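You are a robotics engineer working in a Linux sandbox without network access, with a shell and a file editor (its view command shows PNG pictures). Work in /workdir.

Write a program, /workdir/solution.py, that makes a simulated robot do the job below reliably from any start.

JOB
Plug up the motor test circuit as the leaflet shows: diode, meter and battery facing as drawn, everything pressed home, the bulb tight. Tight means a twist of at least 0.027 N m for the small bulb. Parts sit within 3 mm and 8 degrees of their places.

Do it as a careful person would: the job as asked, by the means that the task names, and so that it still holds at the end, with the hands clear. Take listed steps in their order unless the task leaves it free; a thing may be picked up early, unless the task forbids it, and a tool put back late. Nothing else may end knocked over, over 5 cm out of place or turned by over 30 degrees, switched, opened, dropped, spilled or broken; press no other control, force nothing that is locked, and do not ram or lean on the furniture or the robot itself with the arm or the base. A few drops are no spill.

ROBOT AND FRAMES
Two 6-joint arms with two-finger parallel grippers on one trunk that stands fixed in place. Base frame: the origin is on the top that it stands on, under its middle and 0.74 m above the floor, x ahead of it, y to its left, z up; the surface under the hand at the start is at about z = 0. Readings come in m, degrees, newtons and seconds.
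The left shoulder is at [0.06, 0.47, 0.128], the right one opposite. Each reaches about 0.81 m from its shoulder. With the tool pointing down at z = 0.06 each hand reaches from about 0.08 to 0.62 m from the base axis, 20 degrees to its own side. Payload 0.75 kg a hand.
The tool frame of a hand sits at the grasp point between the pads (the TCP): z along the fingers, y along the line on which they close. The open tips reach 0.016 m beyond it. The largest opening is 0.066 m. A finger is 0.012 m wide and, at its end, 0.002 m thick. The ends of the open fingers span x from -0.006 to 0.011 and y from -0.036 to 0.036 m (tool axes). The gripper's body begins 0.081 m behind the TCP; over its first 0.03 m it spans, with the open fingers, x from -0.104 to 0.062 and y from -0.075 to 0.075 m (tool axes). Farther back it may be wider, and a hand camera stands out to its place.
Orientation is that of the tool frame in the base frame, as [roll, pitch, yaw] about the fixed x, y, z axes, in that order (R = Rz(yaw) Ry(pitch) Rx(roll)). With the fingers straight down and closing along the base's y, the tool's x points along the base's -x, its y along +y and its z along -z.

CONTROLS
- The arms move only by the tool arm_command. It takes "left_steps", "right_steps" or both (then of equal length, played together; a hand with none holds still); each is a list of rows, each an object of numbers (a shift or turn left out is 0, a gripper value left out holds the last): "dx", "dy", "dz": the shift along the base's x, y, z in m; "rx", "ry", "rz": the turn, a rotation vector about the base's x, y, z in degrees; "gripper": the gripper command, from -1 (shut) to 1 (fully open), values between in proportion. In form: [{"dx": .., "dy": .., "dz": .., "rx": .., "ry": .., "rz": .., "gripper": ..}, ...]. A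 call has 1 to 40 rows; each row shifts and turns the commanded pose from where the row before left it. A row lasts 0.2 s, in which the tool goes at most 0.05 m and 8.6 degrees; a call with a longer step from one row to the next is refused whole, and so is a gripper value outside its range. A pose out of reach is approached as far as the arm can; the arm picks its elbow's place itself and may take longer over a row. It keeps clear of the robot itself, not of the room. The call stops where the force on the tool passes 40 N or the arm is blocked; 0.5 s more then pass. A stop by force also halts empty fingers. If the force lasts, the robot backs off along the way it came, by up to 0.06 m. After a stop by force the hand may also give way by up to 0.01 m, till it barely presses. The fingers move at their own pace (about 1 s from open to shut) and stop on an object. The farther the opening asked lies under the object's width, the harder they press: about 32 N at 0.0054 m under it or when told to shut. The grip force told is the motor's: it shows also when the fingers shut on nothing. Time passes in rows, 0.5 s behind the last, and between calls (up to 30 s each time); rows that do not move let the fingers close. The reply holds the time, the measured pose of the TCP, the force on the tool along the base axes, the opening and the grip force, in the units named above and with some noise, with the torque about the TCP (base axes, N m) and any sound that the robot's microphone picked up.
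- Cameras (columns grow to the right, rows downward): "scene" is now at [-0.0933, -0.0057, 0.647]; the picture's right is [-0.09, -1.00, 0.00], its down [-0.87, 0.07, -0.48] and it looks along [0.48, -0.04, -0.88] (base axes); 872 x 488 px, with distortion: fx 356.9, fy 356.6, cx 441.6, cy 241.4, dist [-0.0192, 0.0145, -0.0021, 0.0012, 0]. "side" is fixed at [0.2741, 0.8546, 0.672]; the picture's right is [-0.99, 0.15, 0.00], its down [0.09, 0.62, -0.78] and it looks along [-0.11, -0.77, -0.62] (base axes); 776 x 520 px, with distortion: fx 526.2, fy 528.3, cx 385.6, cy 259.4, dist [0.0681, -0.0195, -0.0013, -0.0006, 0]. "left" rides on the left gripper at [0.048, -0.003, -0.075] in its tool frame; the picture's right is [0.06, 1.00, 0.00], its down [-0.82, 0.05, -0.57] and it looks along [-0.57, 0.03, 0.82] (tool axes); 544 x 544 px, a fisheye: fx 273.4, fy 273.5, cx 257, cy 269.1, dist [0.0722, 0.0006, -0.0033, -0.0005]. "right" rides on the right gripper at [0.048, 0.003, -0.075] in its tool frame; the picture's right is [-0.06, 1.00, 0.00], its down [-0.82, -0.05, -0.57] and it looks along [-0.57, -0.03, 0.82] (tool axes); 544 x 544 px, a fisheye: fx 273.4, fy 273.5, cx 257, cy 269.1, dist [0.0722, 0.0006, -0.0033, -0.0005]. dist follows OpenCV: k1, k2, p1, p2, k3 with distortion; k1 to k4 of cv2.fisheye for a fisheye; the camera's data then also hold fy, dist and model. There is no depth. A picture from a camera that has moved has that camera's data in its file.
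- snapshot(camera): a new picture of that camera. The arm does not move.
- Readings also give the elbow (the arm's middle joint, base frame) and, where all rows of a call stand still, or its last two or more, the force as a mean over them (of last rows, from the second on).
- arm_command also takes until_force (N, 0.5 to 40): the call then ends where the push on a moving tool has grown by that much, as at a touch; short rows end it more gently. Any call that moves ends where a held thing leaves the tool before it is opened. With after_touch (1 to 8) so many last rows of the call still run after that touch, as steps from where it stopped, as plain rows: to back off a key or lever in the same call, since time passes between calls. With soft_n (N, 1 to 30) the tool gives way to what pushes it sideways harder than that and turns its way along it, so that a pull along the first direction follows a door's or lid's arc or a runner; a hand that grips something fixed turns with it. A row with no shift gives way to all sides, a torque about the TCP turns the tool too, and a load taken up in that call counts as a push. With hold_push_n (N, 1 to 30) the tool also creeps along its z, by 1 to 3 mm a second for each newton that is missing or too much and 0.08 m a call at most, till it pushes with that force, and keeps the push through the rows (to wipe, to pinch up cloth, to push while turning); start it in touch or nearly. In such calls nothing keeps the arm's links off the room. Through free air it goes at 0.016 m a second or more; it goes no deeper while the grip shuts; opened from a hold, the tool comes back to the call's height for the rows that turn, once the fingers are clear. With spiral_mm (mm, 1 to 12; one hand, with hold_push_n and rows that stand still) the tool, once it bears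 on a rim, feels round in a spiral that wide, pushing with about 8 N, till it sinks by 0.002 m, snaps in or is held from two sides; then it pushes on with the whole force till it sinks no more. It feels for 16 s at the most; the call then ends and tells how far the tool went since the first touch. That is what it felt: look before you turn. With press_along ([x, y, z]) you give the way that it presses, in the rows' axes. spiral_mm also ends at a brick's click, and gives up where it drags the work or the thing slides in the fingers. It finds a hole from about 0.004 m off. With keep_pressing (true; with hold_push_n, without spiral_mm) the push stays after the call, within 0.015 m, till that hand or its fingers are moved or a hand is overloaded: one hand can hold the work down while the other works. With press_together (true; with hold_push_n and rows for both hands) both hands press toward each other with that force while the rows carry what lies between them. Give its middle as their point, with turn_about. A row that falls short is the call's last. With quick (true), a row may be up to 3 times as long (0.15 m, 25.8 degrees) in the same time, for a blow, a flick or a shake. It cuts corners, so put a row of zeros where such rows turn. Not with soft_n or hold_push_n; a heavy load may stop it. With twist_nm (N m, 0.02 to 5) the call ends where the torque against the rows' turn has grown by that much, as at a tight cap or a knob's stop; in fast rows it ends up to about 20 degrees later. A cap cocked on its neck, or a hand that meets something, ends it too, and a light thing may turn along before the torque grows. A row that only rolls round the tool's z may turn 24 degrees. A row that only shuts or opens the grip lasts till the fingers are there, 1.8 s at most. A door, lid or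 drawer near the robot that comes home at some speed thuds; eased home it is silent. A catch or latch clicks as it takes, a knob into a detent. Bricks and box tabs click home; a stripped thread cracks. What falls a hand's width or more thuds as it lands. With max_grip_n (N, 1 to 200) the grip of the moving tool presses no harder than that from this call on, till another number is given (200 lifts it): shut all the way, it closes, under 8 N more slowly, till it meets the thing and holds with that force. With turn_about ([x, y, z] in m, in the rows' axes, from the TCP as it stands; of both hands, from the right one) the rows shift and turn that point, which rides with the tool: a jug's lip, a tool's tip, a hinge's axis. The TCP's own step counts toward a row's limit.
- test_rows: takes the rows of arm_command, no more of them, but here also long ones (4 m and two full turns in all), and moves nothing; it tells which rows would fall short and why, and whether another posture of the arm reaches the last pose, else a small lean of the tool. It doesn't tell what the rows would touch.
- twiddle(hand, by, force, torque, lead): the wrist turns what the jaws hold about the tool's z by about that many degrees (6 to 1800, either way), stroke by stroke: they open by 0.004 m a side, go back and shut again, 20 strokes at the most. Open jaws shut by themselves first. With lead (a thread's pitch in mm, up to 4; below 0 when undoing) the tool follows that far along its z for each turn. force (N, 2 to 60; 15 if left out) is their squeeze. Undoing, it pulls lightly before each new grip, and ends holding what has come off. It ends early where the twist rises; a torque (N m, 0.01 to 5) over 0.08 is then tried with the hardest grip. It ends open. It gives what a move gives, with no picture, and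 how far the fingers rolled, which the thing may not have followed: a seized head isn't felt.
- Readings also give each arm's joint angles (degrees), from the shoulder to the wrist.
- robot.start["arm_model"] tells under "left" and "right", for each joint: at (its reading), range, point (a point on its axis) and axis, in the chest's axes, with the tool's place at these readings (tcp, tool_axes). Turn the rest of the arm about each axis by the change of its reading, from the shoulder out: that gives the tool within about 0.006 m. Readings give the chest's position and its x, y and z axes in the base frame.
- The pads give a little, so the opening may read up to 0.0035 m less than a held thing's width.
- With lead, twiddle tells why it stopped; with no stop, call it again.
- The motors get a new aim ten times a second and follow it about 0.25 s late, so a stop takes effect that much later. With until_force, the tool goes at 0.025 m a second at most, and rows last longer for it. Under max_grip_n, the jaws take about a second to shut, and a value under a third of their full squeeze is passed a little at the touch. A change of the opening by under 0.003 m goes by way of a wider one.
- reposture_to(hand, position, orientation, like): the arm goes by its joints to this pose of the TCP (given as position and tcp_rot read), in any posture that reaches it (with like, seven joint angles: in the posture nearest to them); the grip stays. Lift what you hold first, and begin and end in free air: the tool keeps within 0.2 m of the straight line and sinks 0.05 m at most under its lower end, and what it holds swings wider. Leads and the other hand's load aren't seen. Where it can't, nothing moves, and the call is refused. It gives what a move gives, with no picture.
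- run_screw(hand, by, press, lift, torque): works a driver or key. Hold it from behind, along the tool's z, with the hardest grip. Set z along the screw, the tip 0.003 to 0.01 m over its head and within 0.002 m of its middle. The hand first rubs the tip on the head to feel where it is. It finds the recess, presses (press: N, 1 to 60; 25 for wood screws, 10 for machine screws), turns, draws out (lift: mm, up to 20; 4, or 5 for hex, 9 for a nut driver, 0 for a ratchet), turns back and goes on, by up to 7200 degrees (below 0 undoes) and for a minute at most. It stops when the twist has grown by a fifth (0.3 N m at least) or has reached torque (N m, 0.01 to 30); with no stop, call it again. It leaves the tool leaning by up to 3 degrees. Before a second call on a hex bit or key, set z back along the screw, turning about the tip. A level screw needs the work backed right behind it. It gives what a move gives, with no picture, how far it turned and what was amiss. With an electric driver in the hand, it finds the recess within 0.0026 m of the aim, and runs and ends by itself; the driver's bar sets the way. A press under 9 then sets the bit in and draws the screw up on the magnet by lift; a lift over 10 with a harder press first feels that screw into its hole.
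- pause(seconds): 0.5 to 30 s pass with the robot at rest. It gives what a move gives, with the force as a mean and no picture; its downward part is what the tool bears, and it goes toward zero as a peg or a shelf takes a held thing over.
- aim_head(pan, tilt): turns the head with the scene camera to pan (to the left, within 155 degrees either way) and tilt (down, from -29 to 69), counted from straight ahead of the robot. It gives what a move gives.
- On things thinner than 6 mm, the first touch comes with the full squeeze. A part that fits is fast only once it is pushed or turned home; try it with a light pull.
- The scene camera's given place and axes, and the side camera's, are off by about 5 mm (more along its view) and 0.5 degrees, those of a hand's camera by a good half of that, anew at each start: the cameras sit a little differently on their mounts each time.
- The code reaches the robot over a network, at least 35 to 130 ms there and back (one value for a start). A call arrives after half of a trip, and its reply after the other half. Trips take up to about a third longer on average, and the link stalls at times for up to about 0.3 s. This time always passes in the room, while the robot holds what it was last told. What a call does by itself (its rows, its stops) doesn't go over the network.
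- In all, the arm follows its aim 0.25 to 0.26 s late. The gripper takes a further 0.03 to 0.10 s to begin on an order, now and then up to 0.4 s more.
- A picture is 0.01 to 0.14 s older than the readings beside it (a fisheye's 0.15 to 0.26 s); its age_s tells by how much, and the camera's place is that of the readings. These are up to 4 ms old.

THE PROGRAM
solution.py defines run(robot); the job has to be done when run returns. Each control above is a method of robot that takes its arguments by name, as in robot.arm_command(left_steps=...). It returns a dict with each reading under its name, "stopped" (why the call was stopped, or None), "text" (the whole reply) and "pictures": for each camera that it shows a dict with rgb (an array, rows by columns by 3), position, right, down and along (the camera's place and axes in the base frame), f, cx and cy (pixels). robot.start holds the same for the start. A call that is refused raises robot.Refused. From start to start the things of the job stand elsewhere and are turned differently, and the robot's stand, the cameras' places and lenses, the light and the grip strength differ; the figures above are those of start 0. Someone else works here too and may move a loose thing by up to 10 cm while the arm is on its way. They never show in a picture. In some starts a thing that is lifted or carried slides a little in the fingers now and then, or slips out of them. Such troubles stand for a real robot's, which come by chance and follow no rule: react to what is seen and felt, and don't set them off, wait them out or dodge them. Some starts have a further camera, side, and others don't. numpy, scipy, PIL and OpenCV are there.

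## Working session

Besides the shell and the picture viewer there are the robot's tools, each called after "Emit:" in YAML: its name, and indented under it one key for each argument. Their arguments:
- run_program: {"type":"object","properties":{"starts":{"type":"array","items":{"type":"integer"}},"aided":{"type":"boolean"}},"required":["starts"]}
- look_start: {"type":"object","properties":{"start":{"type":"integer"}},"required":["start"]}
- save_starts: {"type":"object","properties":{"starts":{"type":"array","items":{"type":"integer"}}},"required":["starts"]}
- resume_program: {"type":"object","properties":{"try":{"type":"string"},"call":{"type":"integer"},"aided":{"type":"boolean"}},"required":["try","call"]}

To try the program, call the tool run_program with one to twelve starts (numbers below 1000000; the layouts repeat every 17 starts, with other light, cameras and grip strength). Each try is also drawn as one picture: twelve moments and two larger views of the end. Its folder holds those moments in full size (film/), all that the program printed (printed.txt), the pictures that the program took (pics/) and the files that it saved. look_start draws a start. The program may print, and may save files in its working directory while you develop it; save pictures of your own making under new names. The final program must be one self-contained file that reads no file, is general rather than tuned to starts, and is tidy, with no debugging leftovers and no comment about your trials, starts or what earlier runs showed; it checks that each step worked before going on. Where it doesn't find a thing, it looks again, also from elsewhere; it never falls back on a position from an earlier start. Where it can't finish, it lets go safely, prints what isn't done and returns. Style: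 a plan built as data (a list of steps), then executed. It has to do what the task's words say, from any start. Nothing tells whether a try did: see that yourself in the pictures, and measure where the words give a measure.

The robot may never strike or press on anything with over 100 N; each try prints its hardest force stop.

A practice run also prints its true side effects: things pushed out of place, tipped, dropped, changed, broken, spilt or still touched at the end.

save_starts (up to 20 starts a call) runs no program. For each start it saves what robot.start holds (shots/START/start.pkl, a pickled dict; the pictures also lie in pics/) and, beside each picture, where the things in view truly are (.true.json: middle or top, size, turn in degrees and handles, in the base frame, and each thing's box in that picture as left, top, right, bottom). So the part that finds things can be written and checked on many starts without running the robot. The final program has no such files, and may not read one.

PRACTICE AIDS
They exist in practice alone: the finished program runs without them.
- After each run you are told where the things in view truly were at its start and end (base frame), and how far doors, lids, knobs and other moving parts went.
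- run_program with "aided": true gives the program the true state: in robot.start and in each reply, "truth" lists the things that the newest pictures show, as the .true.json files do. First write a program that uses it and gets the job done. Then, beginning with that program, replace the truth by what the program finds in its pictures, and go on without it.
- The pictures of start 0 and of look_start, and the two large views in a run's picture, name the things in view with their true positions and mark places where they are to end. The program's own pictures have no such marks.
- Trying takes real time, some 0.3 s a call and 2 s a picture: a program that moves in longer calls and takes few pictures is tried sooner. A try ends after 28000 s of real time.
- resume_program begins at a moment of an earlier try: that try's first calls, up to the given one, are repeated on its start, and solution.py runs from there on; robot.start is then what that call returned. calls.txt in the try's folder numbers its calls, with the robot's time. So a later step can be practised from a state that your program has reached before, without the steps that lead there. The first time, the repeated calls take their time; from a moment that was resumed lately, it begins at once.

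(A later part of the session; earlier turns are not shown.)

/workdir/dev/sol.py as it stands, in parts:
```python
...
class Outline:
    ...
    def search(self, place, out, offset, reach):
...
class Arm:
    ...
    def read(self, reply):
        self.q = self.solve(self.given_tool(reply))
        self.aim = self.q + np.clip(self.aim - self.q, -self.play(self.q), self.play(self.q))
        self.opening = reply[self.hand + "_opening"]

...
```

```bash
cd /workdir; sed -n 915,1012p runs/025_start34/trace.txt | cut -c1-210
```

```text
865 1442.7  route knob 541 8520 cost 1.1 r/w22/l15/c0.8+0.1/g6.5 r/w22/l15/c0.8+0.1/g6.5
866 1448.0   follow left 1 q [ -8. -27. 106.  -1.  97.  -9.] err [ 0.9  0.2 -1.1] [ 0.3  0.4 -0.1]
867 1453.2   follow right 2 q [85. 45. 52. -2. 67. 11.] err [-0.5  0.7  2.7] [ 0.2  0.2 -0. ]
868 1454.3   spread right 34.6 -> 34.7 moved [-0.   0.   0.2] [-0.1 -0.2 -0.5]
869 1454.3  refit #175 knob moved [-0.2 -1.3 -0.3] [-0.9  0.2 -0.1] score 245 share 0.98
869 1454.3  refit #176 knob moved [-0.2 -0.9 -0.8] [-0.1  0.6 -0.2] score 228 share 0.99
870 1456.3   glide right 36 err [-0.6  0.5 -0.3] [ 0.4 -0.3  0.1] dq [0.13, -0.29, 0.7, -0.28, -0.87, 0.16]
871 1457.5   glide right 8 err [ 0.5 -0.6 -1.2] [-0.3  0.4  0.1] dq [-0.17, 0.23, -0.27, 0.42, 0.39, -0.34]
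872 1458.2   glide right 3 err [1.1 0.  0.5] [0.  0.1 0. ] dq [-0.13, -0.01, -0.09, 0.11, 0.08, -0.18]
873 1459.0   glide right 1 err [-0.5 -0.2 -0.7] [-0.1 -0.3  0. ] dq [0.16, 0.02, 0.09, -0.39, -0.04, 0.24]
874 1460.3   shut right 200.0 -> 20.9 moved [-0.1  0.1  0.3] [-1.  -0.1  0.1]
875 1462.3   glide right 45 err [ 0.4 -0.4 -2.1] [-0.3 -0.  -0.2] dq [-0.01, 0.28, -0.17, -0.1, 0.21, 0.2]
876 1462.3   registered 0 [0. 0. 0.]
876 1462.3  inhand #177 knob True  moved(tool) [-0.1 -0.1 -0.3] [ 0.4  0.5 -0.1] score 182 share 1.00 alt [-0.1 -0.1 -0.1] [ 0.3  1.1 -0. ] -1 sure 0
877 1467.3   follow right 2 q [ 65.  21.  85. -12.  82. 126.] err [-1.   0.5  0.9] [-0.2 -0.2  0.4]
878 1467.3   registered 0 [ 0. -0.  0.]
878 1467.3  inhand #178 knob True  moved(tool) [ 0.1 -0.1 -0.2] [ 0.2  0.5 -0.1] score 136 share 0.98 alt [ 0.  -0.1 -0.1] [0.1 0.6 0. ] +9 sure 0
879 1468.7   glide right 9 err [-0.   0.7  1.2] [ 0.3 -0.3 -0. ] dq [0.09, -0.19, 0.05, -0.11, -0.2, 0.19]
880 1469.9   glide right 9 err [-0.5 -0.3  0.4] [ 0.1 -0.2 -0.3] dq [0.07, -0.17, 0.19, -0.05, -0.1, 0.38]
881 1470.6   glide right 4 err [ 0.4 -1.  -0.6] [-0.3  0.5  0.1] dq [-0.23, 0.2, -0.19, 0.29, 0.38, -0.57]
882 1471.4   glide right 1 err [ 1.2 -0.1 -1.1] [ 0.1 -0.1  0.1] dq [-0.1, 0.03, 0.18, -0.14, -0.4, -0.12]
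883 1472.1   glide right 2 err [-0.7 -0.2  0.5] [ 0.   0.  -0.2] dq [0.05, -0.08, 0.03, 0.06, 0.11, 0.22]
884 1474.3   bear right 2 {} - went [ 1.1  3.7 -0.7] [ 1.1 -0.5 -0.1] open 20.9 part z 69.8
885 1482.6    ! arm_command ['the right went: [-0.0033, 0.0085, -0.0153]', 'stopped in row 1 (right hand): sank; the commanded pose is now the measured one']
885 1482.6   bear right 22 {'spiral_mm': 4.0} - went [ -3.1   8.8 -17.9] [ 3.4 -1.4  0.7] open 20.5 part z 51.9
886 1482.6  inhand #179 knob False SLID moved(tool) [ 0.1 -0.1 -0.2] [ 0.2  0.5 -0.1] score -58 share 0.30 alt [1.7 0.1 7.4] [ -0.4 -10.2  -0.1] +156 sure 0
886 1482.6 SETBACK it did not go in
887 1484.4   glide right 41 err [1.5 2.  0.3] [ 1.2 -0.5 -0. ] dq [-0.07, -0.4, 0.43, -0.05, -1.29, 0.25]
888 1484.4   registered 2 [ 0.   0.4 -0.4]
888 1484.4  inhand #180 knob False  moved(tool) [-1.6 -0.2 -7.6] [ 0.6 10.7  0. ] score -69 share 0.22 alt [ 2.1 -0.2 -6.5] [0.1 1.  0.2] +141 sure 0
889 1489.8   follow right 2 q [ 78.  -3. 119.   1.  64.  77.] err [-0.1  0.7  1.1] [-0.   0.   0.1]
890 1491.7   glide right 65 err [-0.3 -0.2  0.1] [-0.1  0.1  0. ] dq [0.0, -0.0, -0.03, 0.07, 0.12, -0.06]
891 1494.7   bear right 2 {} - went [-0.2 -0.  -8.2] [0. 0. 0.] open 20.5 part z 6.8
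892 1496.0   spread right 32.5 -> 32.4 moved [0. 0. 0.] [ 0.4 -0.1 -0.4]
893 1497.8   glide right 55 err [-1.4  0.  -1.9] [ 0.2  0.  -0.1] dq [0.22, 0.05, 0.37, 0.08, -0.59, 0.27]
893 1497.8 SETBACK it is not in the hand as it was
894 1500.9   spread right 66.0 -> 66.0 moved [0. 0. 0.] [0.2 0.4 1.2]
895 1503.1   follow right 2 q [ 91. -11. 128. -17.  55.  69.] err [0.1 0.7 0.2] [-0.1  0.1  0.1]
897 1506.1   follow right 3 q [ 65.  14. 100.  15.  86.  30.] err [-0.8 -0.7  1. ] [-0.  -0.1  0.1]
898 1506.1  search #181 link at [-219.5 -167.8   11. ] tilt 180 score -17 share 0.39 cpu 1.0
898 1506.1  search #182 knob at [-219.  -161.2   10.7] tilt 90 score 169 share 0.90 cpu 0.4
898 1506.1  route knob 97 8520 cost 3.9 r/w22/l44/c1.2+1.2/g6.5 r/w22/l45/c1.2+1.5/g6.5
899 1512.5   follow right 4 q [111.  12. 123. -43.  71. 135.] err [ 0.3 -0.3 -0.2] [ 0.2 -0.1  0.2]
900 1513.7   spread right 34.6 -> 35.0 moved [0. 0. 0.] [-0.1 -0.4 -0.4]
901 1513.7  refit #183 knob moved [ 0.3  0.  -0.3] [ 0.   0.6 -0.2] score 197 share 0.97
901 1513.7  refit #184 knob moved [ 0.4  0.  -0.5] [ 0.1  1.7 -0.2] score 172 share 0.97
902 1515.6   glide right 33 err [-0.4  0.3  0.1] [-0.2 -0.3  0.1] dq [0.15, 0.21, -0.19, -0.06, 0.34, -0.03]
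903 1516.8   glide right 8 err [-0.1  0.5  0.2] [0.2 0.4 0.2] dq [-0.15, -0.28, 0.12, 0.08, -0.46, -0.23]
904 1517.6   glide right 4 err [-0.2 -0.1 -0.9] [ 0.1  0.1 -0.3] dq [-0.04, 0.15, -0.09, 0.2, -0.04, 0.24]
905 1518.8   shut right 200.0 -> 20.9 moved [0. 0. 0.] [ 0.4 -0.5 -0.4]
906 1520.7   glide right 45 err [ 1.1 -0.6 -0.3] [-0.2 -0.4 -0.2] dq [-0.04, 0.24, -0.02, -0.2, 0.33, 0.18]
907 1520.7   registered 0 [0. 0. 0.]
907 1520.7  inhand #185 knob True  moved(tool) [-0.1 -0.2 -0.5] [ 0.1 -0.5  0.2] score 157 share 0.95 alt [-0.2 -0.2 -0.5] [ 0.1 -1.   0.2] +12 sure 0
908 1526.7   follow right 3 q [ 79.  24.  91. -42.  84. -61.] err [-1.1  0.3  0. ] [-0.1  0.1  0.1]
909 1526.7   registered 11 [-1.4  0.4 -0.2]
909 1526.7  inhand #186 knob True  moved(tool) [-0.  -0.1 -0.7] [-0.3 -0.4 -0.2] score 168 share 0.99 alt [-0.1 -0.1 -0.6] [-0.2 -0.8 -0.2] +1 sure 0
910 1528.1   glide right 9 err [0.7 0.5 2.2] [-0.2  0.1  0.2] dq [-0.09, -0.08, -0.36, 0.03, 0.28, -0.7]
911 1529.5   glide right 10 err [ 0.6 -0.4 -0.5] [ 0.  -0.5 -0.2] dq [0.04, 0.09, 0.17, -0.37, -0.03, 0.55]
912 1530.2   glide right 4 err [-0.8 -1.2 -0.9] [-0.3  0.1 -0.2] dq [0.04, 0.11, 0.07, 0.13, 0.26, 0.06]
913 1531.0   glide right 2 err [-0.1  0.8 -0.7] [0.1 0.1 0.2] dq [0.02, 0.05, -0.0, 0.01, -0.24, -0.1]
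914 1533.1   bear right 2 {} - went [ 1.1  4.1 -0.8] [ 1.6 -0.3  0.1] open 20.9 part z 68.3
915 1543.9    ! arm_command ['the right went: [-0.0031, 0.0062, -0.0073]', 'stopped in row 1 (right hand): sank; the commanded pose is now the measured one']
915 1543.9   bear right 22 {'spiral_mm': 5.1} - went [-2.2  6.3 -8. ] [ 2.9 -1.6  1.6] open 20.2 part z 60.3
916 1543.9  inhand #187 knob True SLID moved(tool) [-6.2  0.1  4.4] [-1.  33.3 -0.5] score 95 share 0.73 alt [-6.2  0.1  4.4] [-1.  33.3 -0.5] -3 sure 0
916 1543.9 SETBACK it did not go in
917 1545.7   glide right 32 err [1.8 1.7 0.7] [ 1.1 -0.5 -0.1] dq [-0.11, -0.2, 0.12, -0.33, -0.75, 0.83]
918 1550.6   follow right 3 q [ 78.  -4. 119.   1.  64.  32.] err [ 1.3 -0.2  1.9] [-0.1  0.1 -0.1]
919 1552.6   glide right 62 err [-0.5  0.4 -0.5] [ 0.   0.1 -0.1] dq [0.05, 0.11, -0.02, 0.09, -0.09, 0.07]
920 1555.5   bear right 2 {} - went [ 0.2 -0.2 -8. ] [0. 0. 0.] open 20.0 part z 5.7
921 1557.4   spread right 32.0 -> 32.2 moved [0. 0. 0.] [ 0.3 -0.2 -0.1]
922 1559.1   glide right 55 err [-0.2 -0.1 -1.5] [ 0.2 -0.1 -0.4] dq [0.1, -0.01, 0.35, -0.11, -0.56, 0.55]
923 1562.4   spread right 66.0 -> 66.0 moved [0. 0. 0.] [0.2 0.5 1.5]
924 1564.3   follow right 2 q [ 84. -16. 133.  -9.  47.  28.] err [0.2 0.1 0.4] [-0.1 -0.1  0.4]
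926 1567.0   follow right 1 q [ 65.  14. 101.  15.  86.  30.] err [-1.1 -0.7  0.1] [ 0.3 -0.  -0.1]
927 1567.0  search #188 link at [-210.  -162.7   11.2] tilt 179 score -0 share 0.40 cpu 1.0
927 1567.0  search #189 knob at [-215.7 -160.7   10.8] tilt 90 score 189 share 0.97 cpu 0.5
927 1567.0  route knob 78 8520 cost 5.0 l/w22/l30/c0.8+0.6/g6.5 r/w22/l78/c0.6+0.0/g5.0 r/w22/l0/c0.6+0.0/g6.5
928 1572.9   follow right 1 q [ -8. -26. 105.   1. 101. -10.] err [ 1.5 -0.2 -0.5] [-0.   0.4 -0.3]
929 1578.1   follow left 2 q [ 80.  37.  72.  17.  41. -36.] err [ 0.6 -0.2  1.3] [ 0.1 -0.   0.1]
930 1579.2   spread left 34.6 -> 34.7 moved [-1.   0.6 -1. ] [-0.2 -0.  -0.1]
931 1579.2  refit #190 knob moved [-1.3  1.1  0.3] [-0.8  0.2  0.2] score 121 share 0.90
931 1579.2  refit #191 knob moved [-1.2  0.8  0.2] [-0.6  0.2  0.1] score 144 share 0.95
932 1581.4   glide left 33 err [-1.5  0.5 -0.3] [ 0.3 -0.1 -0. ] dq [0.21, -0.01, -0.03, -0.46, 0.21, 0.45]
933 1582.6   glide left 8 err [-1.   0.2 -0.2] [-0.4  0.1 -0.2] dq [0.03, -0.21, 0.59, 0.59, -0.67, -0.64]
934 1583.3   glide left 4 err [0.9 0.5 0.2] [0.2 0.1 0.4] dq [-0.07, -0.04, -0.01, -0.16, 0.15, 0.5]
935 1584.5   shut left 200.0 -> 20.7 moved [ 0.3 -0.2  0.2] [-0.1  0.1 -0.1]
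936 1586.5   glide left 45 err [ 0.5 -0.4 -4.1] [ 0.2 -0.2 -0.1] dq [-0.01, 0.49, -0.18, -0.11, -0.07, -0.16]
937 1586.5   registered 0 [0. 0. 0.]
937 1586.5  inhand #192 knob True  moved(tool) [ 0.3  0.1 -0.7] [ 0.1 -0.   0.1] score 37 share 0.94 alt [ 0.4  0.1 -0.8] [ 0.1 -0.2  0.1] -1 sure 0
938 1589.4   follow left 2 q [ 64.   3.  89.   6.  42. -12.] err [ 1.2 -1.   1. ] [-0.1 -0.1  0.1]
939 1589.4  inhand #193 knob True  moved(tool) [ 0.3  0.1 -0.7] [-0.   0.1 -0.1] score 134 share 0.99 alt [ 0.4  0.1 -0.8] [0.1 0.1 0.1] -1 sure 0
940 1593.0   follow right 1 q [ 35.   7. 105.  85.  69. -20.] err [-0.   0.1  0.5] [-0.4 -0.1 -0.1]
941 1594.2   spread right 31.6 -> 32.0 moved [-0.   0.2  0.1] [0.7 1.4 0.6]
942 1594.2  offered #194 knob moved [-1.4  0.6  0.5] [-0.7 -0.1  1. ] score 144 share 0.94
943 1596.0   glide right 30 err [ 1.2  0.5 -0.4] [ 0.2  0.2 -0.4] dq [-0.01, 0.09, 0.12, 0.46, -0.26, -0.19]
944 1596.0  offered #195 knob moved [-1.   0.6  0.7] [-0.9 -0.1  0.7] score 142 share 0.95
945 1597.7   glide right 15 err [-1.2 -0.9  0.4] [0.  0.1 0.1] dq [-0.01, -0.2, 0.24, 0.05, 0.16, -0.01]
946 1598.8   glide right 8 err [ 0.4 -0.5  0.1] [-0.   0.1  0.2] dq [-0.13, 0.11, -0.2, -0.19, 0.34, 0.16]
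```

```bash
cd /workdir; for r in 35:291 35:859 37:269 41:359 43:160 47:417 50:453; do s=${r%:*}; n=${r#*:}; echo "== $r"; sed -n $((n-11)),$((n))p runs/025_start$s/trace.txt | grep -v "registered\|follow" | cut -c1-200; done
```

```text
== 35:291
256 444.4  inhand #50 link True  moved(tool) [ 0.4 -0.1 -1.2] [-0.3  0.1  0.3] score 193 share 1.00 alt [ 0.6 -0.  -1.4] [-0.4  1.1  0.3] +3 sure 0
257 446.1   glide right 12 err [ 0.1 -0.3 -1.6] [ 0.1 -0.   0.2] dq [-0.1, 0.12, 0.22, 0.21, -0.34, -0.47]
258 446.8   glide right 6 err [0.3 0.1 0.5] [ 0.2 -0.1  0. ] dq [-0.08, -0.1, 0.07, 0.2, -0.15, -0.23]
259 447.6   glide right 5 err [ 0.1 -0.1 -1.4] [-0.  -0.1  0. ] dq [0.05, 0.1, 0.17, -0.1, -0.36, 0.01]
260 448.3   glide right 1 err [ 0.3 -0.1  0.1] [-0.3 -0.1 -0.2] dq [0.11, 0.04, -0.14, -0.45, 0.14, 0.58]
261 450.4   bear right 2 {} - went [2.9 3.5 1.2] [ 1.4 -0.9 -0. ] open 12.9 part z 52.8
262 468.0    ! arm_command ['the right went: [-0.0014, 0.0025, -0.0001]']
262 468.0   bear right 22 {'spiral_mm': 3.0} - went [-1.2  3.7 -2.8] [ 2.  -0.5 -0.6] open 12.9 part z 50.4
263 468.9    ! arm_command ["stopped in row 1 (right hand): the force on the tool changed by as much as was asked; the commanded pose now lies on the row's line, as far along as the tool got"]
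264 468.9  inhand #51 link True  moved(tool) [ 0.4 -0.1 -1.2] [-0.3  0.   0.2] score 202 share 1.00 alt [ 0.5 -0.1 -1.3] [-0.4  0.5  0.2] -1 sure 0
264 468.9 SETBACK it did not go in
== 35:859
719 1239.1   glide right 8 err [ 1.6 -1.1 -1.2] [-0.2 -0.  -0.5] dq [-0.16, 0.08, 0.08, -0.14, -0.07, 0.31]
720 1240.3   glide right 7 err [-1.8  1.   1.4] [ 0.1 -0.   0.2] dq [0.22, -0.11, -0.08, 0.0, 0.12, 0.06]
721 1241.0   glide right 6 err [-1.1  0.9  0.4] [ 0.2 -0.1  0.2] dq [0.14, -0.1, 0.12, 0.07, -0.19, -0.14]
722 1241.8   glide right 1 err [ 1.3 -1.4 -1.4] [-0.3  0.2 -0. ] dq [-0.22, 0.18, -0.05, 0.0, 0.21, -0.17]
723 1242.5   glide right 2 err [ 1.4 -0.9 -0.7] [-0.2  0.  -0.3] dq [-0.13, 0.13, -0.12, -0.16, 0.14, 0.28]
724 1243.2   glide right 2 err [-0.7  0.4  1.7] [ 0.5  0.2 -0. ] dq [-0.06, -0.27, 0.19, 0.43, -0.19, -0.16]
725 1244.0   glide right 2 err [0.2 0.8 1.9] [ 0.1 -0.3 -0.1] dq [0.11, -0.1, -0.2, -0.22, -0.01, 0.22]
726 1246.1   bear right 2 {} - went [ 1.6  3.1 -3.6] [ 0.4 -0.2 -0.1] open 48.1 part z 103.0
727 1263.9    ! arm_command ['the right went: [0.0037, 0.0014, -0.0139]', 'stopped in row 1 (right hand): sank; the commanded pose is now the measured one']
727 1263.9   bear right 15 {'spiral_mm': 2.0} - went [  3.6   1.2 -13.7] [ 1.8 -0.8  1.3] open 48.0 part z 89.7
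728 1263.9  inhand #148 propeller True  moved(tool) [ 0.3 -0.3 -1.2] [-3.9  1.8  7.7] score 485 share 0.92 alt [ 0.2 -0.4 -1.2] [-4.6  2.9  7.6] -3 sure 0
728 1263.9 SETBACK it did not go in
== 37:269
238 421.7  inhand #50 link True  moved(tool) [-0.9  0.3  1.8] [ 0.3 -0.4  0. ] score 166 share 0.84 alt [-2.2 -0.5  2.8] [ 0.1 -3.8 -0.1] +53 sure 0
239 423.4   glide right 8 err [ 0.7 -0.2  0.2] [-0.2 -0.1  0.1] dq [0.01, 0.15, -0.31, -0.2, 0.26, 0.03]
240 424.6   glide right 8 err [ 0.4 -0.5  0.1] [-0.2  0.  -0.1] dq [-0.04, 0.08, -0.13, -0.09, 0.2, 0.14]
241 425.5   glide right 4 err [-0.2  1.3 -0.3] [0.3 0.1 0.3] dq [0.05, 0.09, -0.09, 0.2, -0.12, -0.33]
242 426.3   glide right 1 err [-0.8 -1.  -0.6] [-0.4  0.2 -0. ] dq [0.02, 0.07, 0.07, -0.09, 0.28, 0.14]
243 427.2   glide right 1 err [ 0.9 -0.   0.8] [ 0.1 -0.3 -0.4] dq [-0.07, -0.18, 0.09, -0.03, -0.24, 0.3]
244 429.4   bear right 2 {} - went [ 2.7  2.6 -3.3] [ 1.  -1.   0.1] open 31.1 part z 48.8
245 439.4    ! arm_command ['the right went: [0.0074, 0.0029, -0.0136]', 'stopped in row 1 (right hand): sank; the commanded pose is now the measured one']
245 439.4   bear right 22 {'spiral_mm': 3.0} - went [  8.3   3.9 -36.2] [ 2.8 -2.4 -0.8] open 31.1 part z 12.9
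246 439.4  inhand #51 link True SLID moved(tool) [ 0.2  0.  -1.9] [ 0.6 58.  -0.8] score 102 share 0.42 alt [ 0.2  0.  -1.9] [ 0.6 58.  -0.8] +16 sure 0
246 439.4 SETBACK it did not go in
== 41:359
303 559.8  inhand #65 resistor True  moved(tool) [-0.4 -0.1  0.2] [ 0.2  0.5 -0.1] score 296 share 0.96 alt [-0.3 -0.1  0.2] [ 0.2  0.6 -0.1] +9 sure 0
304 561.6   glide right 9 err [-0.1  0.1 -0.7] [0.2 0.3 0. ] dq [-0.09, -0.06, 0.11, 0.23, -0.32, -0.02]
305 562.9   glide right 7 err [-0.1  0.7 -0.3] [ 0.  -0.3 -0.1] dq [0.14, 0.21, -0.13, -0.37, 0.19, 0.42]
306 563.8   glide right 4 err [ 0.3 -0.7 -1. ] [-0.2 -0.2 -0.1] dq [0.03, 0.13, 0.1, -0.32, 0.12, 0.34]
307 564.6   glide right 1 err [0.3 0.3 0.3] [0.  0.  0.3] dq [-0.05, -0.09, 0.09, -0.06, -0.24, -0.18]
308 566.9   bear right 2 {} - went [ 0.2  3.1 -0. ] [ 1.5 -0.2  0.2] open 34.9 part z 52.6
309 585.1    ! arm_command ['the right went: [0.0035, 0.0042, -0.0006]']
309 585.1   bear right 22 {'spiral_mm': 3.0} - went [ 3.9  5.7 -3.5] [ 1.4 -1.3  1.2] open 34.9 part z 49.5
310 586.2    ! arm_command ["stopped in row 1 (right hand): the force on the tool changed by as much as was asked; the commanded pose now lies on the row's line, as far along as the tool got"]
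311 586.2  inhand #66 resistor True  moved(tool) [-0.3 -0.1 -0. ] [-0.2  0.4 -0.2] score 280 share 0.93 alt [-0.3 -0.1 -0. ] [-0.3  0.5 -0.2] +19 sure 0
311 586.2 SETBACK it did not go in
== 43:160
149 276.0  inhand #28 link True  moved(tool) [-0.5 -0.   0.9] [-1.3  0.1 -1.1] score 233 share 0.80 alt [-0.4  0.   0.9] [-2.1  0.4 -1.9] +15 sure 0
150 277.6   glide right 10 err [ 0.6 -0.5 -0.2] [-0.1 -0.  -0.3] dq [-0.03, 0.15, -0.18, 0.07, 0.3, 0.05]
151 278.9   glide right 8 err [ 0.1  0.8 -1. ] [-0.   0.1 -0.2] dq [0.05, 0.29, -0.3, 0.15, 0.18, 0.04]
152 279.6   glide right 3 err [-0.1  0.7  0.1] [-0.   0.1  0.1] dq [0.01, 0.03, -0.14, 0.21, -0.02, -0.33]
153 281.9   bear right 2 {} - went [ 0.1 -0.8 -1.8] [ 0.  -0.4  0.2] open 31.0 part z 50.4
154 300.9    ! arm_command ['the right went: [-0.0064, 0.0037, -0.0206]', 'stopped in row 1 (right hand): sank; the commanded pose is now the measured one']
154 300.9   bear right 22 {'spiral_mm': 3.0} - went [ -6.    3.7 -20.4] [ 0.6 -2.1  2. ] open 31.2 part z 30.4
155 300.9  inhand #29 link True SLID moved(tool) [-5.7 -0.6 -8. ] [  0.2 -56.6   2.9] score 209 share 0.95 alt [-5.7 -0.6 -8. ] [  0.2 -56.6   2.9] +2 sure 0
155 300.9 SETBACK it did not go in
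== 47:417
351 595.4  inhand #75 meter True  moved(tool) [ 0.1  0.  -1.3] [0.6 0.7 0.6] score 462 share 0.99 alt [ 0.2 -0.  -1.3] [0.6 0.8 0.6] +11 sure 740
352 597.2   glide left 11 err [ 0.3  0.5 -0.5] [0.  0.  0.2] dq [-0.05, 0.03, 0.06, -0.02, -0.04, 0.13]
353 598.4   glide left 8 err [-0.1  1.   0. ] [ 0.3 -0.1 -0.3] dq [0.02, -0.06, 0.1, -0.21, 0.12, -0.21]
354 599.1   glide left 4 err [-0.6 -0.8  0.8] [-0.3  0.1  0.1] dq [0.02, -0.11, -0.01, 0.27, -0.05, -0.01]
355 600.0   glide left 1 err [-0.8  0.7 -1.5] [ 0.1  0.1 -0. ] dq [0.01, 0.0, 0.28, 0.03, -0.13, -0.01]
356 600.7   glide left 2 err [ 0.1  0.1 -0.7] [0.1 0.  0.1] dq [0.01, 0.11, -0.05, -0.07, 0.05, 0.09]
357 602.9   bear left 2 {} - went [ 2.8 -3.4  0. ] [-0.8 -0.8 -0.2] open 45.1 part z 50.1
358 619.6    ! arm_command ['the left went: [0.0024, -0.0009, -0.0005]']
358 619.6   bear left 22 {'spiral_mm': 3.0} - went [ 2.6 -1.  -0.7] [-0.4 -0.4  0.8] open 45.1 part z 49.4
359 620.5    ! arm_command ["stopped in row 1 (left hand): the force on the tool changed by as much as was asked; the commanded pose now lies on the row's line, as far along as the tool got"]
360 620.5  inhand #76 meter True  moved(tool) [ 0.3  0.2 -1.5] [ 0.3 -0.5 -0.1] score 419 share 0.99 alt [ 0.3  0.2 -1.6] [ 0.3 -0.6 -0.1] +19 sure 1114
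360 620.5 SETBACK it did not go in
== 50:453
398 726.1   glide left 3 err [0.4 1.7 3.9] [-0.3 -0.3  0.1] dq [-0.06, -0.83, 0.89, -0.19, -0.37, 0.23]
399 727.5   glide left 12 err [-0.1 -1.  -1.2] [-0.1 -0.3  0.1] dq [0.13, 0.22, -0.1, -0.3, -0.13, 0.41]
400 728.4   glide left 3 err [ 0.8 -0.2  1.9] [ 0.1  0.  -0.3] dq [-0.09, 0.01, -0.4, 0.14, 0.23, -0.64]
401 729.2   glide left 2 err [0.9 0.  1.9] [-0.2  0.   0.3] dq [-0.1, 0.0, -0.38, 0.1, 0.25, 0.05]
402 730.1   glide left 2 err [-1.   0.2 -2.9] [ 0.1  0.1 -0.2] dq [0.05, -0.02, 0.55, 0.03, -0.39, 0.07]
403 730.9   glide left 3 err [ 0.4 -0.  -0.1] [-0.  -0.2  0. ] dq [0.01, -0.02, 0.12, -0.19, -0.15, 0.13]
404 733.2   bear left 2 {} - went [ 2.4 -1.1 -1.6] [-0.4 -0.7  0.1] open 34.9 part z 50.4
405 750.6    ! arm_command ['the left went: [-0.0012, 0.0018, 0.0]']
405 750.6   bear left 22 {'spiral_mm': 3.0} - went [-1.   1.5 -0.4] [-0.4 -0.7  0.1] open 34.9 part z 50.1
406 751.6    ! arm_command ["stopped in row 1 (left hand): the force on the tool changed by as much as was asked; the commanded pose now lies on the row's line, as far along as the tool got"]
407 751.6  inhand #85 diode True  moved(tool) [-0.9  0.4  0.2] [0.5 0.4 0.2] score 403 share 0.97 alt [-0.9  0.4  0.3] [0.5 0.5 0.2] +11 sure 497
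407 751.6 SETBACK it did not go in
```

```bash
cd /workdir/dev; cat > ins2.py <<'E'
import sys,re,glob,numpy as np
np.set_printoptions(suppress=True,precision=1,linewidth=200)
rows=[]
for run in sorted(glob.glob('/workdir/runs/%s_start*'%sys.argv[1])):
    L=open(run+'/trace.txt').read().split('\n');kind=None;q=None
    for i,l in enumerate(L):
        if '=====' in l:kind=l.split('=====')[1].split()[1]
        m=re.search(r'follow (\w+) \d+ q \[(.*?)\]',l)
        if m:q=np.array(m[2].split(),float)
        m=re.search(r'([\d.]+)\s+bear (\w+) 2 \{\} \S+ went \[(.*?)\] \[(.*?)\].*part z (\S+)',l)
        if m and float(m[5])>25:
            w=np.array(m[3].split(),float);side=1 if m[2]=='right' else -1;h=np.radians(side*q[0]);rad=np.array([np.cos(h),np.sin(h)]);tan=side*np.array([-rad[1],rad[0]])
            nx=next(x for x in L[i+1:] if ' bear ' in x);n=re.search(r'([\d.]+)\s+bear \w+ \d+ (\{.*\}) (\S+) went \[(.*?)\]',nx)
            if not n:continue
            w2=np.array(n[4].split(),float);bad=any('did not go in' in x or 'not sit' in x for x in L[i:i+12])
            rows.append((run[-2:],kind,m[2][0],'spiral' in n[2],bad,w[:2]@rad,w[:2]@tan,w[2],w2[:2]@rad,w2[:2]@tan,w2[2],float(n[1])-float(m[1]),n[3],q))
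print(len(rows),'spiral',sum(r[3] for r in rows),'bad',sum(r[4] for r in rows))
for r in rows:
    if r[3] or r[4]:print(*r[:3],'BAD' if r[4] else '   ','light r%5.1f t%5.1f z%5.1f | then r%5.1f t%5.1f z%5.1f  %4.1fs'%r[5:12],r[12],r[13][3:5])
A=np.array([r[5:8] for r in rows if not r[3]]);print('plain',A.mean(0),A.std(0))
E
python3 ins2.py 025; cat ins.py; for r in 022 ; do grep -c "did not go in" ../runs/${r}_start*/trace.txt | cut -d: -f2 | tr '\n' ' '; done
```

```text
180 spiral 164 bad 9
34 link l     light r  3.6 t -0.1 z -3.0 | then r -5.0 t  0.0 z-14.6   8.7s snap [17. 62.]
34 link r     light r -0.0 t -0.4 z -4.5 | then r  1.9 t  0.5 z-10.3   3.5s snap [18. 57.]
34 link l     light r -0.2 t -1.0 z -5.6 | then r  2.3 t  0.9 z-10.8   3.5s snap [17. 54.]
34 link r     light r -0.1 t -0.0 z -5.1 | then r  0.3 t -0.3 z -9.9   3.9s snap [ 2. 76.]
34 diode l     light r  1.3 t  0.2 z -5.5 | then r  0.1 t -0.1 z -9.8   4.5s snap [ 6. 77.]
34 resistor l     light r -0.0 t -0.4 z -6.1 | then r  0.2 t -0.2 z -9.1   3.4s snap [ 7. 66.]
34 meter r     light r -0.1 t -0.8 z -4.5 | then r  1.2 t  0.7 z-10.0   3.2s snap [39. 46.]
34 bulb l     light r  0.2 t  0.3 z -5.5 | then r  0.0 t  0.2 z-10.0   3.6s snap [-52.  55.]
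34 bulb l     light r  2.7 t -0.4 z -2.9 | then r -0.5 t -0.3 z -7.3   8.1s - [-1. 79.]
34 speed l     light r -1.2 t -0.4 z -4.4 | then r  1.3 t -0.3 z -9.8   4.3s snap [ 6. 75.]
34 fuse r     light r  0.3 t  0.0 z -6.7 | then r -0.0 t  0.1 z -9.3   4.3s snap [ 1. 88.]
34 knob r BAD light r  3.8 t  0.6 z -0.7 | then r  6.7 t  6.5 z-17.9   8.3s - [-12.  82.]
34 knob r BAD light r  4.2 t -0.3 z -0.8 | then r  5.8 t  3.4 z -8.0  10.8s - [-42.  84.]
34 knob r     light r -0.1 t -0.8 z -5.9 | then r -0.1 t -0.2 z -8.2   2.1s snap [ 0. 71.]
34 motor r     light r  0.6 t  0.6 z -7.7 | then r  1.1 t -0.4 z -8.1   5.2s snap [-27.  72.]
34 battery r     light r  0.4 t -0.1 z -7.8 | then r  1.0 t  0.0 z -6.6   3.0s snap [ 8. 74.]
35 link l     light r  2.6 t  0.2 z -2.7 | then r -2.5 t -0.1 z-15.1  16.0s snap [31. 46.]
35 link l     light r  0.7 t -0.2 z -2.2 | then r  0.9 t -0.1 z-12.1   4.0s snap [ 0. 75.]
35 link r BAD light r  4.5 t  0.2 z  1.2 | then r  1.9 t  3.4 z -2.8  17.6s - [17. 48.]
35 link r     light r -0.9 t  0.4 z -4.4 | then r  0.5 t  0.3 z-10.2   3.7s snap [-4. 77.]
35 link r     light r  0.4 t -0.1 z -4.1 | then r  0.0 t -0.1 z-10.8   3.2s snap [ 3. 65.]
35 diode r     light r -0.7 t -0.2 z -4.2 | then r  0.6 t -0.1 z-12.5   3.4s snap [ 3. 70.]
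35 resistor l     light r  3.3 t  0.5 z -0.7 | then r -2.3 t -1.1 z-14.1   5.9s snap [ 5. 75.]
35 meter l     light r  0.1 t  0.6 z -6.0 | then r -0.9 t -0.0 z-10.4   3.6s snap [ 1. 79.]
35 bulb r     light r  0.6 t -0.7 z -5.4 | then r -0.1 t  0.2 z -9.6   3.7s snap [ 5. 76.]
35 bulb l     light r  1.8 t -0.2 z -4.0 | then r -4.3 t -0.4 z -4.0  14.3s - [-0. 88.]
35 speed r     light r  0.3 t -0.4 z -4.8 | then r -0.4 t  0.1 z-10.8   4.1s snap [ 5. 61.]
35 fuse r     light r  0.1 t  0.0 z -6.5 | then r  0.2 t -0.3 z -9.5   4.0s snap [ 5. 71.]
35 motor l     light r  1.3 t -0.2 z -9.7 | then r  1.1 t  0.1 z -8.0   2.9s snap [ 1. 91.]
35 propeller r BAD light r  3.4 t  0.5 z -3.6 | then r  3.1 t -2.2 z-13.7  17.8s - [15. 71.]
35 battery l     light r  0.3 t -0.3 z -6.0 | then r  0.1 t -0.7 z-11.9   3.8s snap [ 1. 73.]
36 link r     light r  0.3 t  0.1 z -5.4 | then r  0.1 t -0.1 z-10.3   3.9s snap [ 1. 71.]
36 link r     light r  1.5 t  0.2 z -2.2 | then r -0.9 t  1.2 z-14.2   6.2s snap [ 7. 69.]
36 link l     light r  0.6 t -0.8 z -3.9 | then r  0.2 t  1.1 z-13.6   6.1s snap [ 9. 63.]
36 link r     light r  0.5 t  0.9 z -4.8 | then r  0.3 t  0.1 z-10.2   3.8s snap [ 1. 71.]
36 diode r     light r  2.2 t -0.9 z -0.7 | then r -0.1 t  0.2 z-13.3   3.5s snap [ 1. 78.]
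36 resistor l     light r  0.3 t -0.3 z -5.8 | then r  0.0 t  0.4 z -9.9   3.7s snap [ 2. 76.]
36 meter l     light r -0.1 t -0.1 z -6.2 | then r  0.7 t -0.5 z-10.2   4.9s snap [-4. 80.]
36 bulb r     light r  0.2 t  0.1 z -4.2 | then r -0.3 t  0.2 z-11.4   3.8s snap [ 0. 81.]
36 bulb l     light r  1.7 t  0.1 z -4.7 | then r  1.6 t  1.5 z -5.5  17.5s - [-4. 89.]
36 speed l     light r  4.1 t -0.3 z -0.9 | then r -4.5 t  0.7 z-15.3   6.9s snap [ 8. 59.]
36 fuse l     light r  0.4 t -1.2 z -7.6 | then r  0.3 t  0.5 z -9.8   4.2s snap [-2. 83.]
36 knob r     light r  4.5 t  0.2 z  0.5 | then r -5.2 t -1.4 z-15.8   8.8s snap [-17.  72.]
36 motor l     light r  0.9 t  0.3 z -8.4 | then r  0.6 t  0.2 z -9.8   4.2s snap [ 5. 69.]
36 propeller r     light r  0.1 t -0.6 z -6.3 | then r  2.0 t -0.9 z -1.3  17.2s snap [-6. 88.]
36 battery r     light r -0.1 t -0.0 z -1.2 | then r  0.3 t  0.5 z-13.8   5.0s snap [ 5. 66.]
37 link l     light r  0.3 t -0.3 z -3.2 | then r  0.9 t  1.1 z-13.3   4.2s snap [-0. 72.]
37 link r BAD light r  3.7 t -0.1 z -3.3 | then r  8.6 t -3.3 z-36.2  10.0s - [16. 97.]
37 link r     light r  0.8 t -0.0 z -5.3 | then r  0.1 t -0.0 z-11.4   4.0s snap [ 1. 73.]
37 link l     light r -0.1 t -0.1 z -8.0 | then r  0.2 t -0.0 z -9.2   3.5s snap [-0. 90.]
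37 diode l     light r  1.9 t  0.1 z -2.2 | then r -3.4 t  0.6 z-15.0   8.4s snap [ 8. 82.]
37 resistor l     light r  0.5 t -0.2 z -8.1 | then r  1.0 t  0.4 z-10.3   4.3s snap [ 8. 70.]
37 meter l     light r  0.3 t -0.3 z -7.3 | then r  0.6 t  0.3 z -9.4   3.7s snap [ 9. 92.]
37 bulb r     light r -0.0 t -1.4 z -6.7 | then r  1.1 t  0.9 z-10.2   3.9s snap [ 9. 71.]
37 speed l     light r  0.3 t  0.1 z -8.1 | then r  0.3 t  0.1 z -8.6   3.4s snap [ 5. 80.]
37 fuse r     light r  2.8 t -0.9 z -2.4 | then r -3.1 t  0.3 z-14.1   6.2s snap [ 1. 89.]
37 knob r     light r -0.4 t -1.1 z -5.8 | then r  0.5 t -0.2 z -8.7   2.2s snap [ 1. 73.]
37 motor l     light r -0.3 t -0.2 z -7.8 | then r  0.3 t  0.4 z -9.0   4.2s snap [-0. 89.]
37 propeller r     light r  0.1 t -0.6 z -4.1 | then r  1.0 t -0.3 z -5.0  17.5s snap [-6. 81.]
37 battery r     light r  0.9 t  1.0 z -2.0 | then r -2.8 t -1.9 z-15.5   8.2s snap [17. 53.]
38 link r     light r -0.1 t  0.5 z -3.3 | then r  0.3 t -0.0 z-12.4   3.8s snap [ 2. 69.]
38 link r     light r  3.3 t  0.6 z -1.9 | then r -5.4 t -0.8 z-14.6   8.1s snap [ 8. 68.]
38 link r     light r  0.3 t -0.1 z -4.7 | then r  0.0 t  0.1 z-11.8   3.9s snap [ 1. 66.]
38 link l     light r  0.4 t -0.5 z -6.1 | then r  0.0 t  0.2 z-12.2   3.1s snap [ 4. 69.]
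38 diode l     light r  0.2 t -0.1 z -7.1 | then r  0.5 t  0.5 z -9.0   9.2s snap [16. 58.]
38 resistor l     light r  0.6 t -1.5 z -5.5 | then r -0.4 t  0.7 z-10.9   4.0s snap [ 5. 78.]
38 meter l     light r -0.6 t -0.4 z -3.4 | then r  0.1 t  0.2 z-12.6   3.4s snap [-1. 80.]
38 bulb r     light r -0.3 t  0.1 z -6.2 | then r  0.2 t  0.2 z-10.0   3.7s snap [ 0. 78.]
38 speed r     light r  0.7 t -0.7 z -4.0 | then r -0.1 t  0.3 z-10.8   3.9s snap [23. 85.]
38 fuse l     light r -0.6 t -0.2 z -4.4 | then r -0.3 t -0.6 z-12.7   3.4s snap [-2. 82.]
38 motor r     light r  1.8 t  0.4 z -2.7 | then r -3.0 t -2.4 z-14.2   8.2s snap [-0. 84.]
38 propeller r     light r  0.5 t -1.4 z -1.6 | then r  0.3 t  1.1 z -6.1   2.1s snap [-3. 82.]
38 battery l     light r  0.3 t -0.1 z -0.5 | then r  0.2 t -0.5 z-13.0   4.1s snap [-2. 77.]
41 link r     light r  2.4 t  0.1 z -1.3 | then r -1.4 t  1.7 z-14.3  10.1s snap [ 2. 78.]
41 link l     light r  0.3 t -0.0 z -3.4 | then r  0.6 t -0.1 z-12.8   4.1s snap [ 3. 74.]
41 link r     light r  4.7 t  0.7 z -1.8 | then r -5.5 t -2.0 z-14.6   7.9s snap [-12.  61.]
41 link r     light r  0.9 t  0.5 z -5.5 | then r -0.1 t -0.0 z-10.6   3.9s snap [ 2. 78.]
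41 diode l     light r  2.5 t  0.5 z -2.9 | then r -3.7 t  0.5 z-14.5   6.3s snap [12. 83.]
41 resistor r BAD light r  3.0 t  0.7 z -0.0 | then r  6.6 t -2.1 z -3.5  18.2s - [-49.  60.]
41 resistor r     light r  0.4 t  0.3 z -6.5 | then r  0.3 t -0.1 z-10.9   4.0s snap [-49.  60.]
41 meter l     light r -0.1 t -0.2 z -5.7 | then r  0.2 t -0.3 z-10.5   3.8s snap [13. 96.]
41 bulb l     light r -0.9 t -1.6 z -7.2 | then r  0.8 t  1.2 z -9.8   4.0s snap [ 3. 83.]
41 speed r     light r  0.6 t -0.4 z -3.6 | then r  0.5 t -0.8 z-12.4   3.9s snap [ 2. 70.]
41 fuse r     light r  2.9 t  0.0 z -1.9 | then r -2.7 t -0.1 z-14.1   5.8s snap [ 2. 90.]
41 motor l     light r -0.3 t  0.0 z -7.9 | then r -0.4 t  0.0 z -9.2   4.3s snap [ 4. 90.]
41 battery l     light r -0.2 t -0.7 z -5.2 | then r  0.4 t  0.1 z-11.9   3.3s snap [-33.  58.]
43 link r BAD light r -0.7 t -0.5 z -1.8 | then r  0.3 t  7.0 z-20.4  19.0s - [-52.  53.]
43 link r     light r  0.6 t  0.3 z -3.5 | then r -0.2 t -0.6 z-13.7   3.5s snap [10. 93.]
43 link r     light r  2.1 t  0.4 z -3.1 | then r  3.7 t  2.0 z-12.1   4.0s - [21. 61.]
43 link l     light r  3.3 t  0.2 z -1.4 | then r -3.7 t -0.4 z-15.0   8.4s snap [17. 58.]
43 link r     light r -0.5 t  0.9 z -6.4 | then r  0.9 t  0.2 z -9.9   3.9s snap [ 5. 80.]
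43 diode l     light r  1.4 t  0.5 z -6.3 | then r -0.0 t -0.3 z -9.1   3.3s snap [ 8. 80.]
43 resistor r     light r -0.0 t -0.1 z -8.5 | then r  0.5 t  0.5 z -8.3   3.5s snap [ 4. 83.]
43 meter l     light r  0.1 t -1.1 z -1.9 | then r  0.3 t  0.4 z-11.7   4.1s snap [ 1. 77.]
43 bulb r     light r  2.5 t -0.6 z -3.7 | then r  2.2 t  2.1 z-12.4   4.9s - [11. 73.]
43 bulb l     light r  2.6 t -1.0 z -2.6 | then r -4.1 t -0.1 z -4.5  14.4s - [-14.  72.]
43 speed r     light r  0.6 t  0.7 z -3.3 | then r  0.2 t -0.1 z-12.2   4.0s snap [ 4. 75.]
43 fuse r     light r -0.0 t  0.1 z -7.0 | then r  0.4 t  0.3 z-10.0   5.8s snap [ 2. 92.]
43 knob l     light r  0.9 t -0.4 z -5.4 | then r  1.2 t -0.8 z -8.4   2.8s snap [-24.  63.]
43 motor l     light r  0.5 t -0.3 z -4.8 | then r -0.6 t  0.1 z-12.9   3.1s snap [-0. 87.]
43 battery r     light r  0.0 t -0.3 z -0.7 | then r  3.1 t  1.8 z-15.7   6.6s snap [19. 56.]
44 link l     light r  0.4 t -0.5 z -3.6 | then r  5.0 t  2.9 z-13.7   8.7s - [31. 47.]
44 link r     light r  0.8 t  1.1 z -4.4 | then r  1.8 t  0.3 z-12.2   4.1s snap [ 5. 66.]
44 link r     light r -0.1 t  0.1 z -2.9 | then r  0.9 t -0.4 z-13.0   3.9s snap [-1. 64.]
44 link r     light r -0.3 t -0.1 z -4.4 | then r  0.1 t  0.4 z-12.2   4.2s snap [-0. 67.]
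44 diode r     light r  1.7 t -0.3 z -1.2 | then r -0.2 t  1.2 z-14.8   4.1s snap [ 0. 71.]
44 resistor l     light r  2.0 t -0.1 z -1.6 | then r -1.2 t -0.3 z-15.4   7.2s snap [ 5. 74.]
44 meter l     light r  2.3 t -0.4 z -1.4 | then r -2.9 t -1.3 z-15.7  11.2s snap [-3. 79.]
44 bulb r     light r  0.6 t -0.3 z -4.9 | then r  0.0 t  0.4 z-11.5   4.0s snap [-1. 78.]
44 speed r     light r  0.4 t -0.6 z -1.7 | then r  1.0 t -0.4 z-13.9   4.0s snap [-1. 63.]
44 fuse l     light r -0.1 t -0.0 z -3.7 | then r  0.6 t -0.1 z-10.8   3.8s snap [-1. 78.]
44 knob l     light r  0.1 t -1.1 z -3.6 | then r  3.4 t -1.2 z-13.3   3.4s snap [-12.  60.]
44 motor l     light r  2.9 t  0.1 z -2.2 | then r -2.4 t -1.1 z-14.2   6.8s snap [-16.  77.]
44 propeller r     light r  1.4 t -0.4 z -4.1 | then r -0.4 t -0.5 z -4.0  17.4s snap [-5. 90.]
44 battery l     light r  0.1 t  0.4 z -3.1 | then r  0.2 t  0.0 z-13.4   5.6s snap [10. 80.]
45 link l     light r  0.6 t -0.3 z -2.6 | then r  3.2 t  2.1 z-11.6   5.5s - [13. 64.]
45 link r     light r  2.5 t  1.4 z -1.5 | then r -2.0 t -3.5 z-15.3   8.7s snap [17. 59.]
45 link r     light r  0.3 t -0.4 z -5.4 | then r  0.4 t -0.1 z-10.7   3.8s snap [-0. 74.]
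47 link l     light r  2.7 t -0.8 z -1.5 | then r -2.0 t  1.9 z-15.9   6.7s snap [20. 66.]
47 link l     light r  0.6 t  0.2 z -2.6 | then r  0.0 t -0.9 z-12.5   5.0s snap [ 1. 72.]
47 link r     light r  0.6 t  0.6 z -4.2 | then r  0.4 t  0.0 z-10.8   3.8s snap [-2. 71.]
47 link r     light r  0.1 t  1.4 z -4.4 | then r  0.4 t  0.0 z-12.1   4.0s snap [-1. 77.]
47 diode r     light r -0.9 t  0.3 z -6.0 | then r  1.6 t  0.1 z-11.7   8.9s snap [-1. 86.]
47 resistor l     light r  0.7 t -0.5 z -3.9 | then r  0.4 t -0.0 z-10.7   4.3s snap [10. 68.]
47 meter l BAD light r  4.4 t -0.2 z  0.0 | then r  2.4 t -1.5 z -0.7  16.7s - [-13.  62.]
47 meter l     light r  0.9 t  0.0 z -5.4 | then r  0.2 t -0.3 z-11.5   3.8s snap [-13.  62.]
47 bulb l     light r  1.1 t -0.1 z -6.0 | then r  0.2 t -0.7 z -9.9   3.7s snap [-50.  58.]
47 bulb l     light r  3.2 t  0.3 z -1.3 | then r -4.8 t -1.7 z -9.0   6.3s - [ 1. 83.]
47 speed r     light r -0.0 t -1.2 z -4.5 | then r  0.5 t -0.3 z-12.4   3.7s snap [-2. 68.]
47 fuse l     light r  2.6 t -0.0 z -2.0 | then r -4.1 t  0.4 z-14.5  10.3s snap [ 3. 73.]
47 motor l     light r  1.1 t -0.6 z -4.2 | then r  0.1 t  1.0 z-13.2   6.0s - [ 2. 85.]
47 propeller r     light r -0.2 t -0.3 z -6.7 | then r  0.5 t -0.7 z -3.2  17.3s snap [-9. 79.]
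47 battery r     light r  0.0 t  0.4 z -8.7 | then r  2.6 t  0.2 z -6.8   4.2s snap [ 5. 75.]
49 link r     light r -0.1 t  0.5 z -3.8 | then r  0.6 t  0.3 z-11.4   3.8s snap [-1. 70.]
49 link r     light r  2.7 t -0.3 z -2.1 | then r -2.9 t -0.4 z-14.8   7.6s snap [ 2. 74.]
49 link r     light r  2.5 t  0.3 z -5.1 | then r -0.6 t  0.6 z -2.1  17.1s - [11. 79.]
49 link r     light r -0.0 t  0.3 z -6.6 | then r -6.0 t -4.0 z -8.5  17.6s - [-6. 67.]
49 link r     light r  0.4 t -0.1 z -4.2 | then r -0.1 t  0.4 z-12.6   4.0s snap [ 31. 101.]
49 link r     light r  0.5 t  0.8 z -4.5 | then r  0.2 t -0.4 z-11.8   3.8s snap [-1. 73.]
49 diode l     light r -0.1 t -0.4 z -8.3 | then r  0.6 t  0.1 z -6.5   4.3s snap [-1. 95.]
49 resistor l     light r  0.6 t  0.2 z -6.0 | then r  0.5 t  0.4 z -8.4   4.1s snap [ 0. 85.]
49 meter l     light r  4.2 t  0.5 z  0.4 | then r -4.0 t -0.1 z-18.2  10.4s snap [ 0. 73.]
49 bulb r     light r  0.5 t -0.9 z -4.3 | then r  0.9 t  0.5 z-11.6   5.2s snap [-0. 86.]
49 bulb l     light r  3.0 t -0.2 z -2.0 | then r -0.8 t -0.9 z -7.0   5.2s - [ 0. 80.]
49 speed r     light r  0.3 t  0.1 z -5.2 | then r  0.8 t  0.2 z-12.0   3.8s snap [-2. 65.]
49 fuse r     light r -0.2 t -0.8 z -5.4 | then r  1.1 t  0.2 z-11.8   3.1s snap [-2. 80.]
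49 knob l     light r  2.8 t  0.1 z -4.0 | then r  2.3 t -0.1 z-12.6   3.1s snap [ 3. 74.]
49 motor l     light r  3.2 t  0.3 z -1.5 | then r -2.3 t  0.4 z-15.2   5.9s snap [ 1. 79.]
49 propeller r     light r  0.7 t -0.5 z -6.1 | then r -0.3 t -0.1 z -3.6  17.1s snap [-17.  76.]
49 battery r     light r  0.4 t  0.7 z  0.2 | then r -2.0 t -1.3 z-16.1   9.6s snap [ 2. 73.]
50 link r     light r  1.3 t -0.2 z -3.7 | then r  0.1 t -0.2 z-10.7   3.8s snap [-3. 78.]
50 link l     light r -0.1 t  0.1 z -1.3 | then r  1.3 t -1.9 z-14.8   4.6s snap [-59.  54.]
50 link l     light r  0.6 t -0.0 z -7.4 | then r  0.2 t -0.3 z -7.9   6.5s snap [15. 54.]
50 link r     light r  0.0 t  0.0 z -5.4 | then r -0.3 t  0.5 z-10.0   3.7s snap [-1. 77.]
50 diode l BAD light r  2.0 t -1.8 z -1.6 | then r -1.8 t  0.3 z -0.4  17.4s - [-30.  74.]
50 diode l     light r  2.0 t  0.4 z -2.2 | then r -4.0 t  2.6 z-13.6   8.7s snap [-30.  74.]
50 resistor l     light r  0.3 t  0.5 z -6.9 | then r  0.2 t  0.1 z-10.0   3.8s snap [ 6. 66.]
50 meter l     light r -0.2 t  0.2 z -4.3 | then r  0.5 t  0.5 z -8.3   3.4s snap [-3. 75.]
50 bulb r     light r  1.8 t -0.8 z -6.8 | then r  0.1 t  0.5 z-10.2   3.2s snap [ 6. 71.]
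50 speed r     light r -0.3 t -0.4 z -5.6 | then r  0.4 t -0.0 z-10.1   4.9s snap [-0. 70.]
50 fuse r     light r  0.5 t -0.5 z -8.9 | then r -0.1 t  0.2 z -6.9   4.0s snap [-1. 89.]
50 motor l     light r -1.2 t -1.1 z -5.6 | then r  2.8 t  2.1 z -8.8   5.2s - [-4. 91.]
50 propeller r     light r  0.6 t  0.5 z -0.5 | then r -1.9 t -2.7 z -8.3   8.0s snap [-8. 81.]
50 battery l     light r -0.2 t  0.1 z -0.9 | then r  3.9 t -0.5 z-13.0   7.5s - [17. 93.]
plain [ 0.1 -0.4 -8.6] [0.5 0.7 3.1]
import sys,pickle,numpy as np,re
# ins.py RUN... : truth of the held part just before and after each spiral
for run in sys.argv[1:]:
    f=open(f'/workdir/runs/{run}/calls.pkl','rb');C=[]
    while True:
        try:C.append(pickle.load(f))
        except EOFError:break
    tr=open(f'/workdir/runs/{run}/trace.txt').read().split('\n');print('---',run)
    steps=[(float(l.split()[1]),l.split()) for l in tr if '=====' in l];B=None
    for i,(c,k,r) in enumerate(C):
        b=[t for t in r.get('truth') or [] if 'board' in t['name']]
        if b:B=np.array(b[0]['centre'])
        if 'spiral_mm' in k:
            w=[s for t,s in steps if t<r['time']-.1][-1];j=w.index('cpu');name=w[j-3];row,col=int(w[j-2]),int(w[j-1])
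            S=B[:2]+np.array([56-56*row,108-72*col])/1000;out=[]
            for rr in(C[i-1][2],r):
                P=[t for t in rr.get('truth') or [] if name in t['name'] and ('holder' in t['name'])==(name=='holder') and ('knob' in t['name'])==(name=='knob')]
                if P:
                    t=min(P,key=lambda t:np.linalg.norm(t['centre'][:2]-S));out.append('(%2d,%2d z%3d t%2d y%3d)'%(*np.round((t['centre'][:2]-S)*1000),round(t['foot_top_z'][0]*1000),t['tilt'],(t['yaw']+180)%180-90))
            L=[l for l in tr if l and abs(float(l.split()[1])-r['time'])<40 and float(l.split()[1])<r['time']]
            reg=[l for l in L if 'registered' in l];ih=[l for l in L if 'inhand' in l]
            print('%4d %-9s'%(r['time'],name),*out,'%4.1fs'%(r['time']-C[i-1][2]['time']),r.get('heard','-'),'reg',reg[-1].split('registered')[1].strip() if reg else '',re.sub(r'\s+',' ',ih[-1].split('moved(tool)')[1].split('len')[0]) if ih else '')
0 0 0 0 3 0 0 0 0 0 1 4 
```

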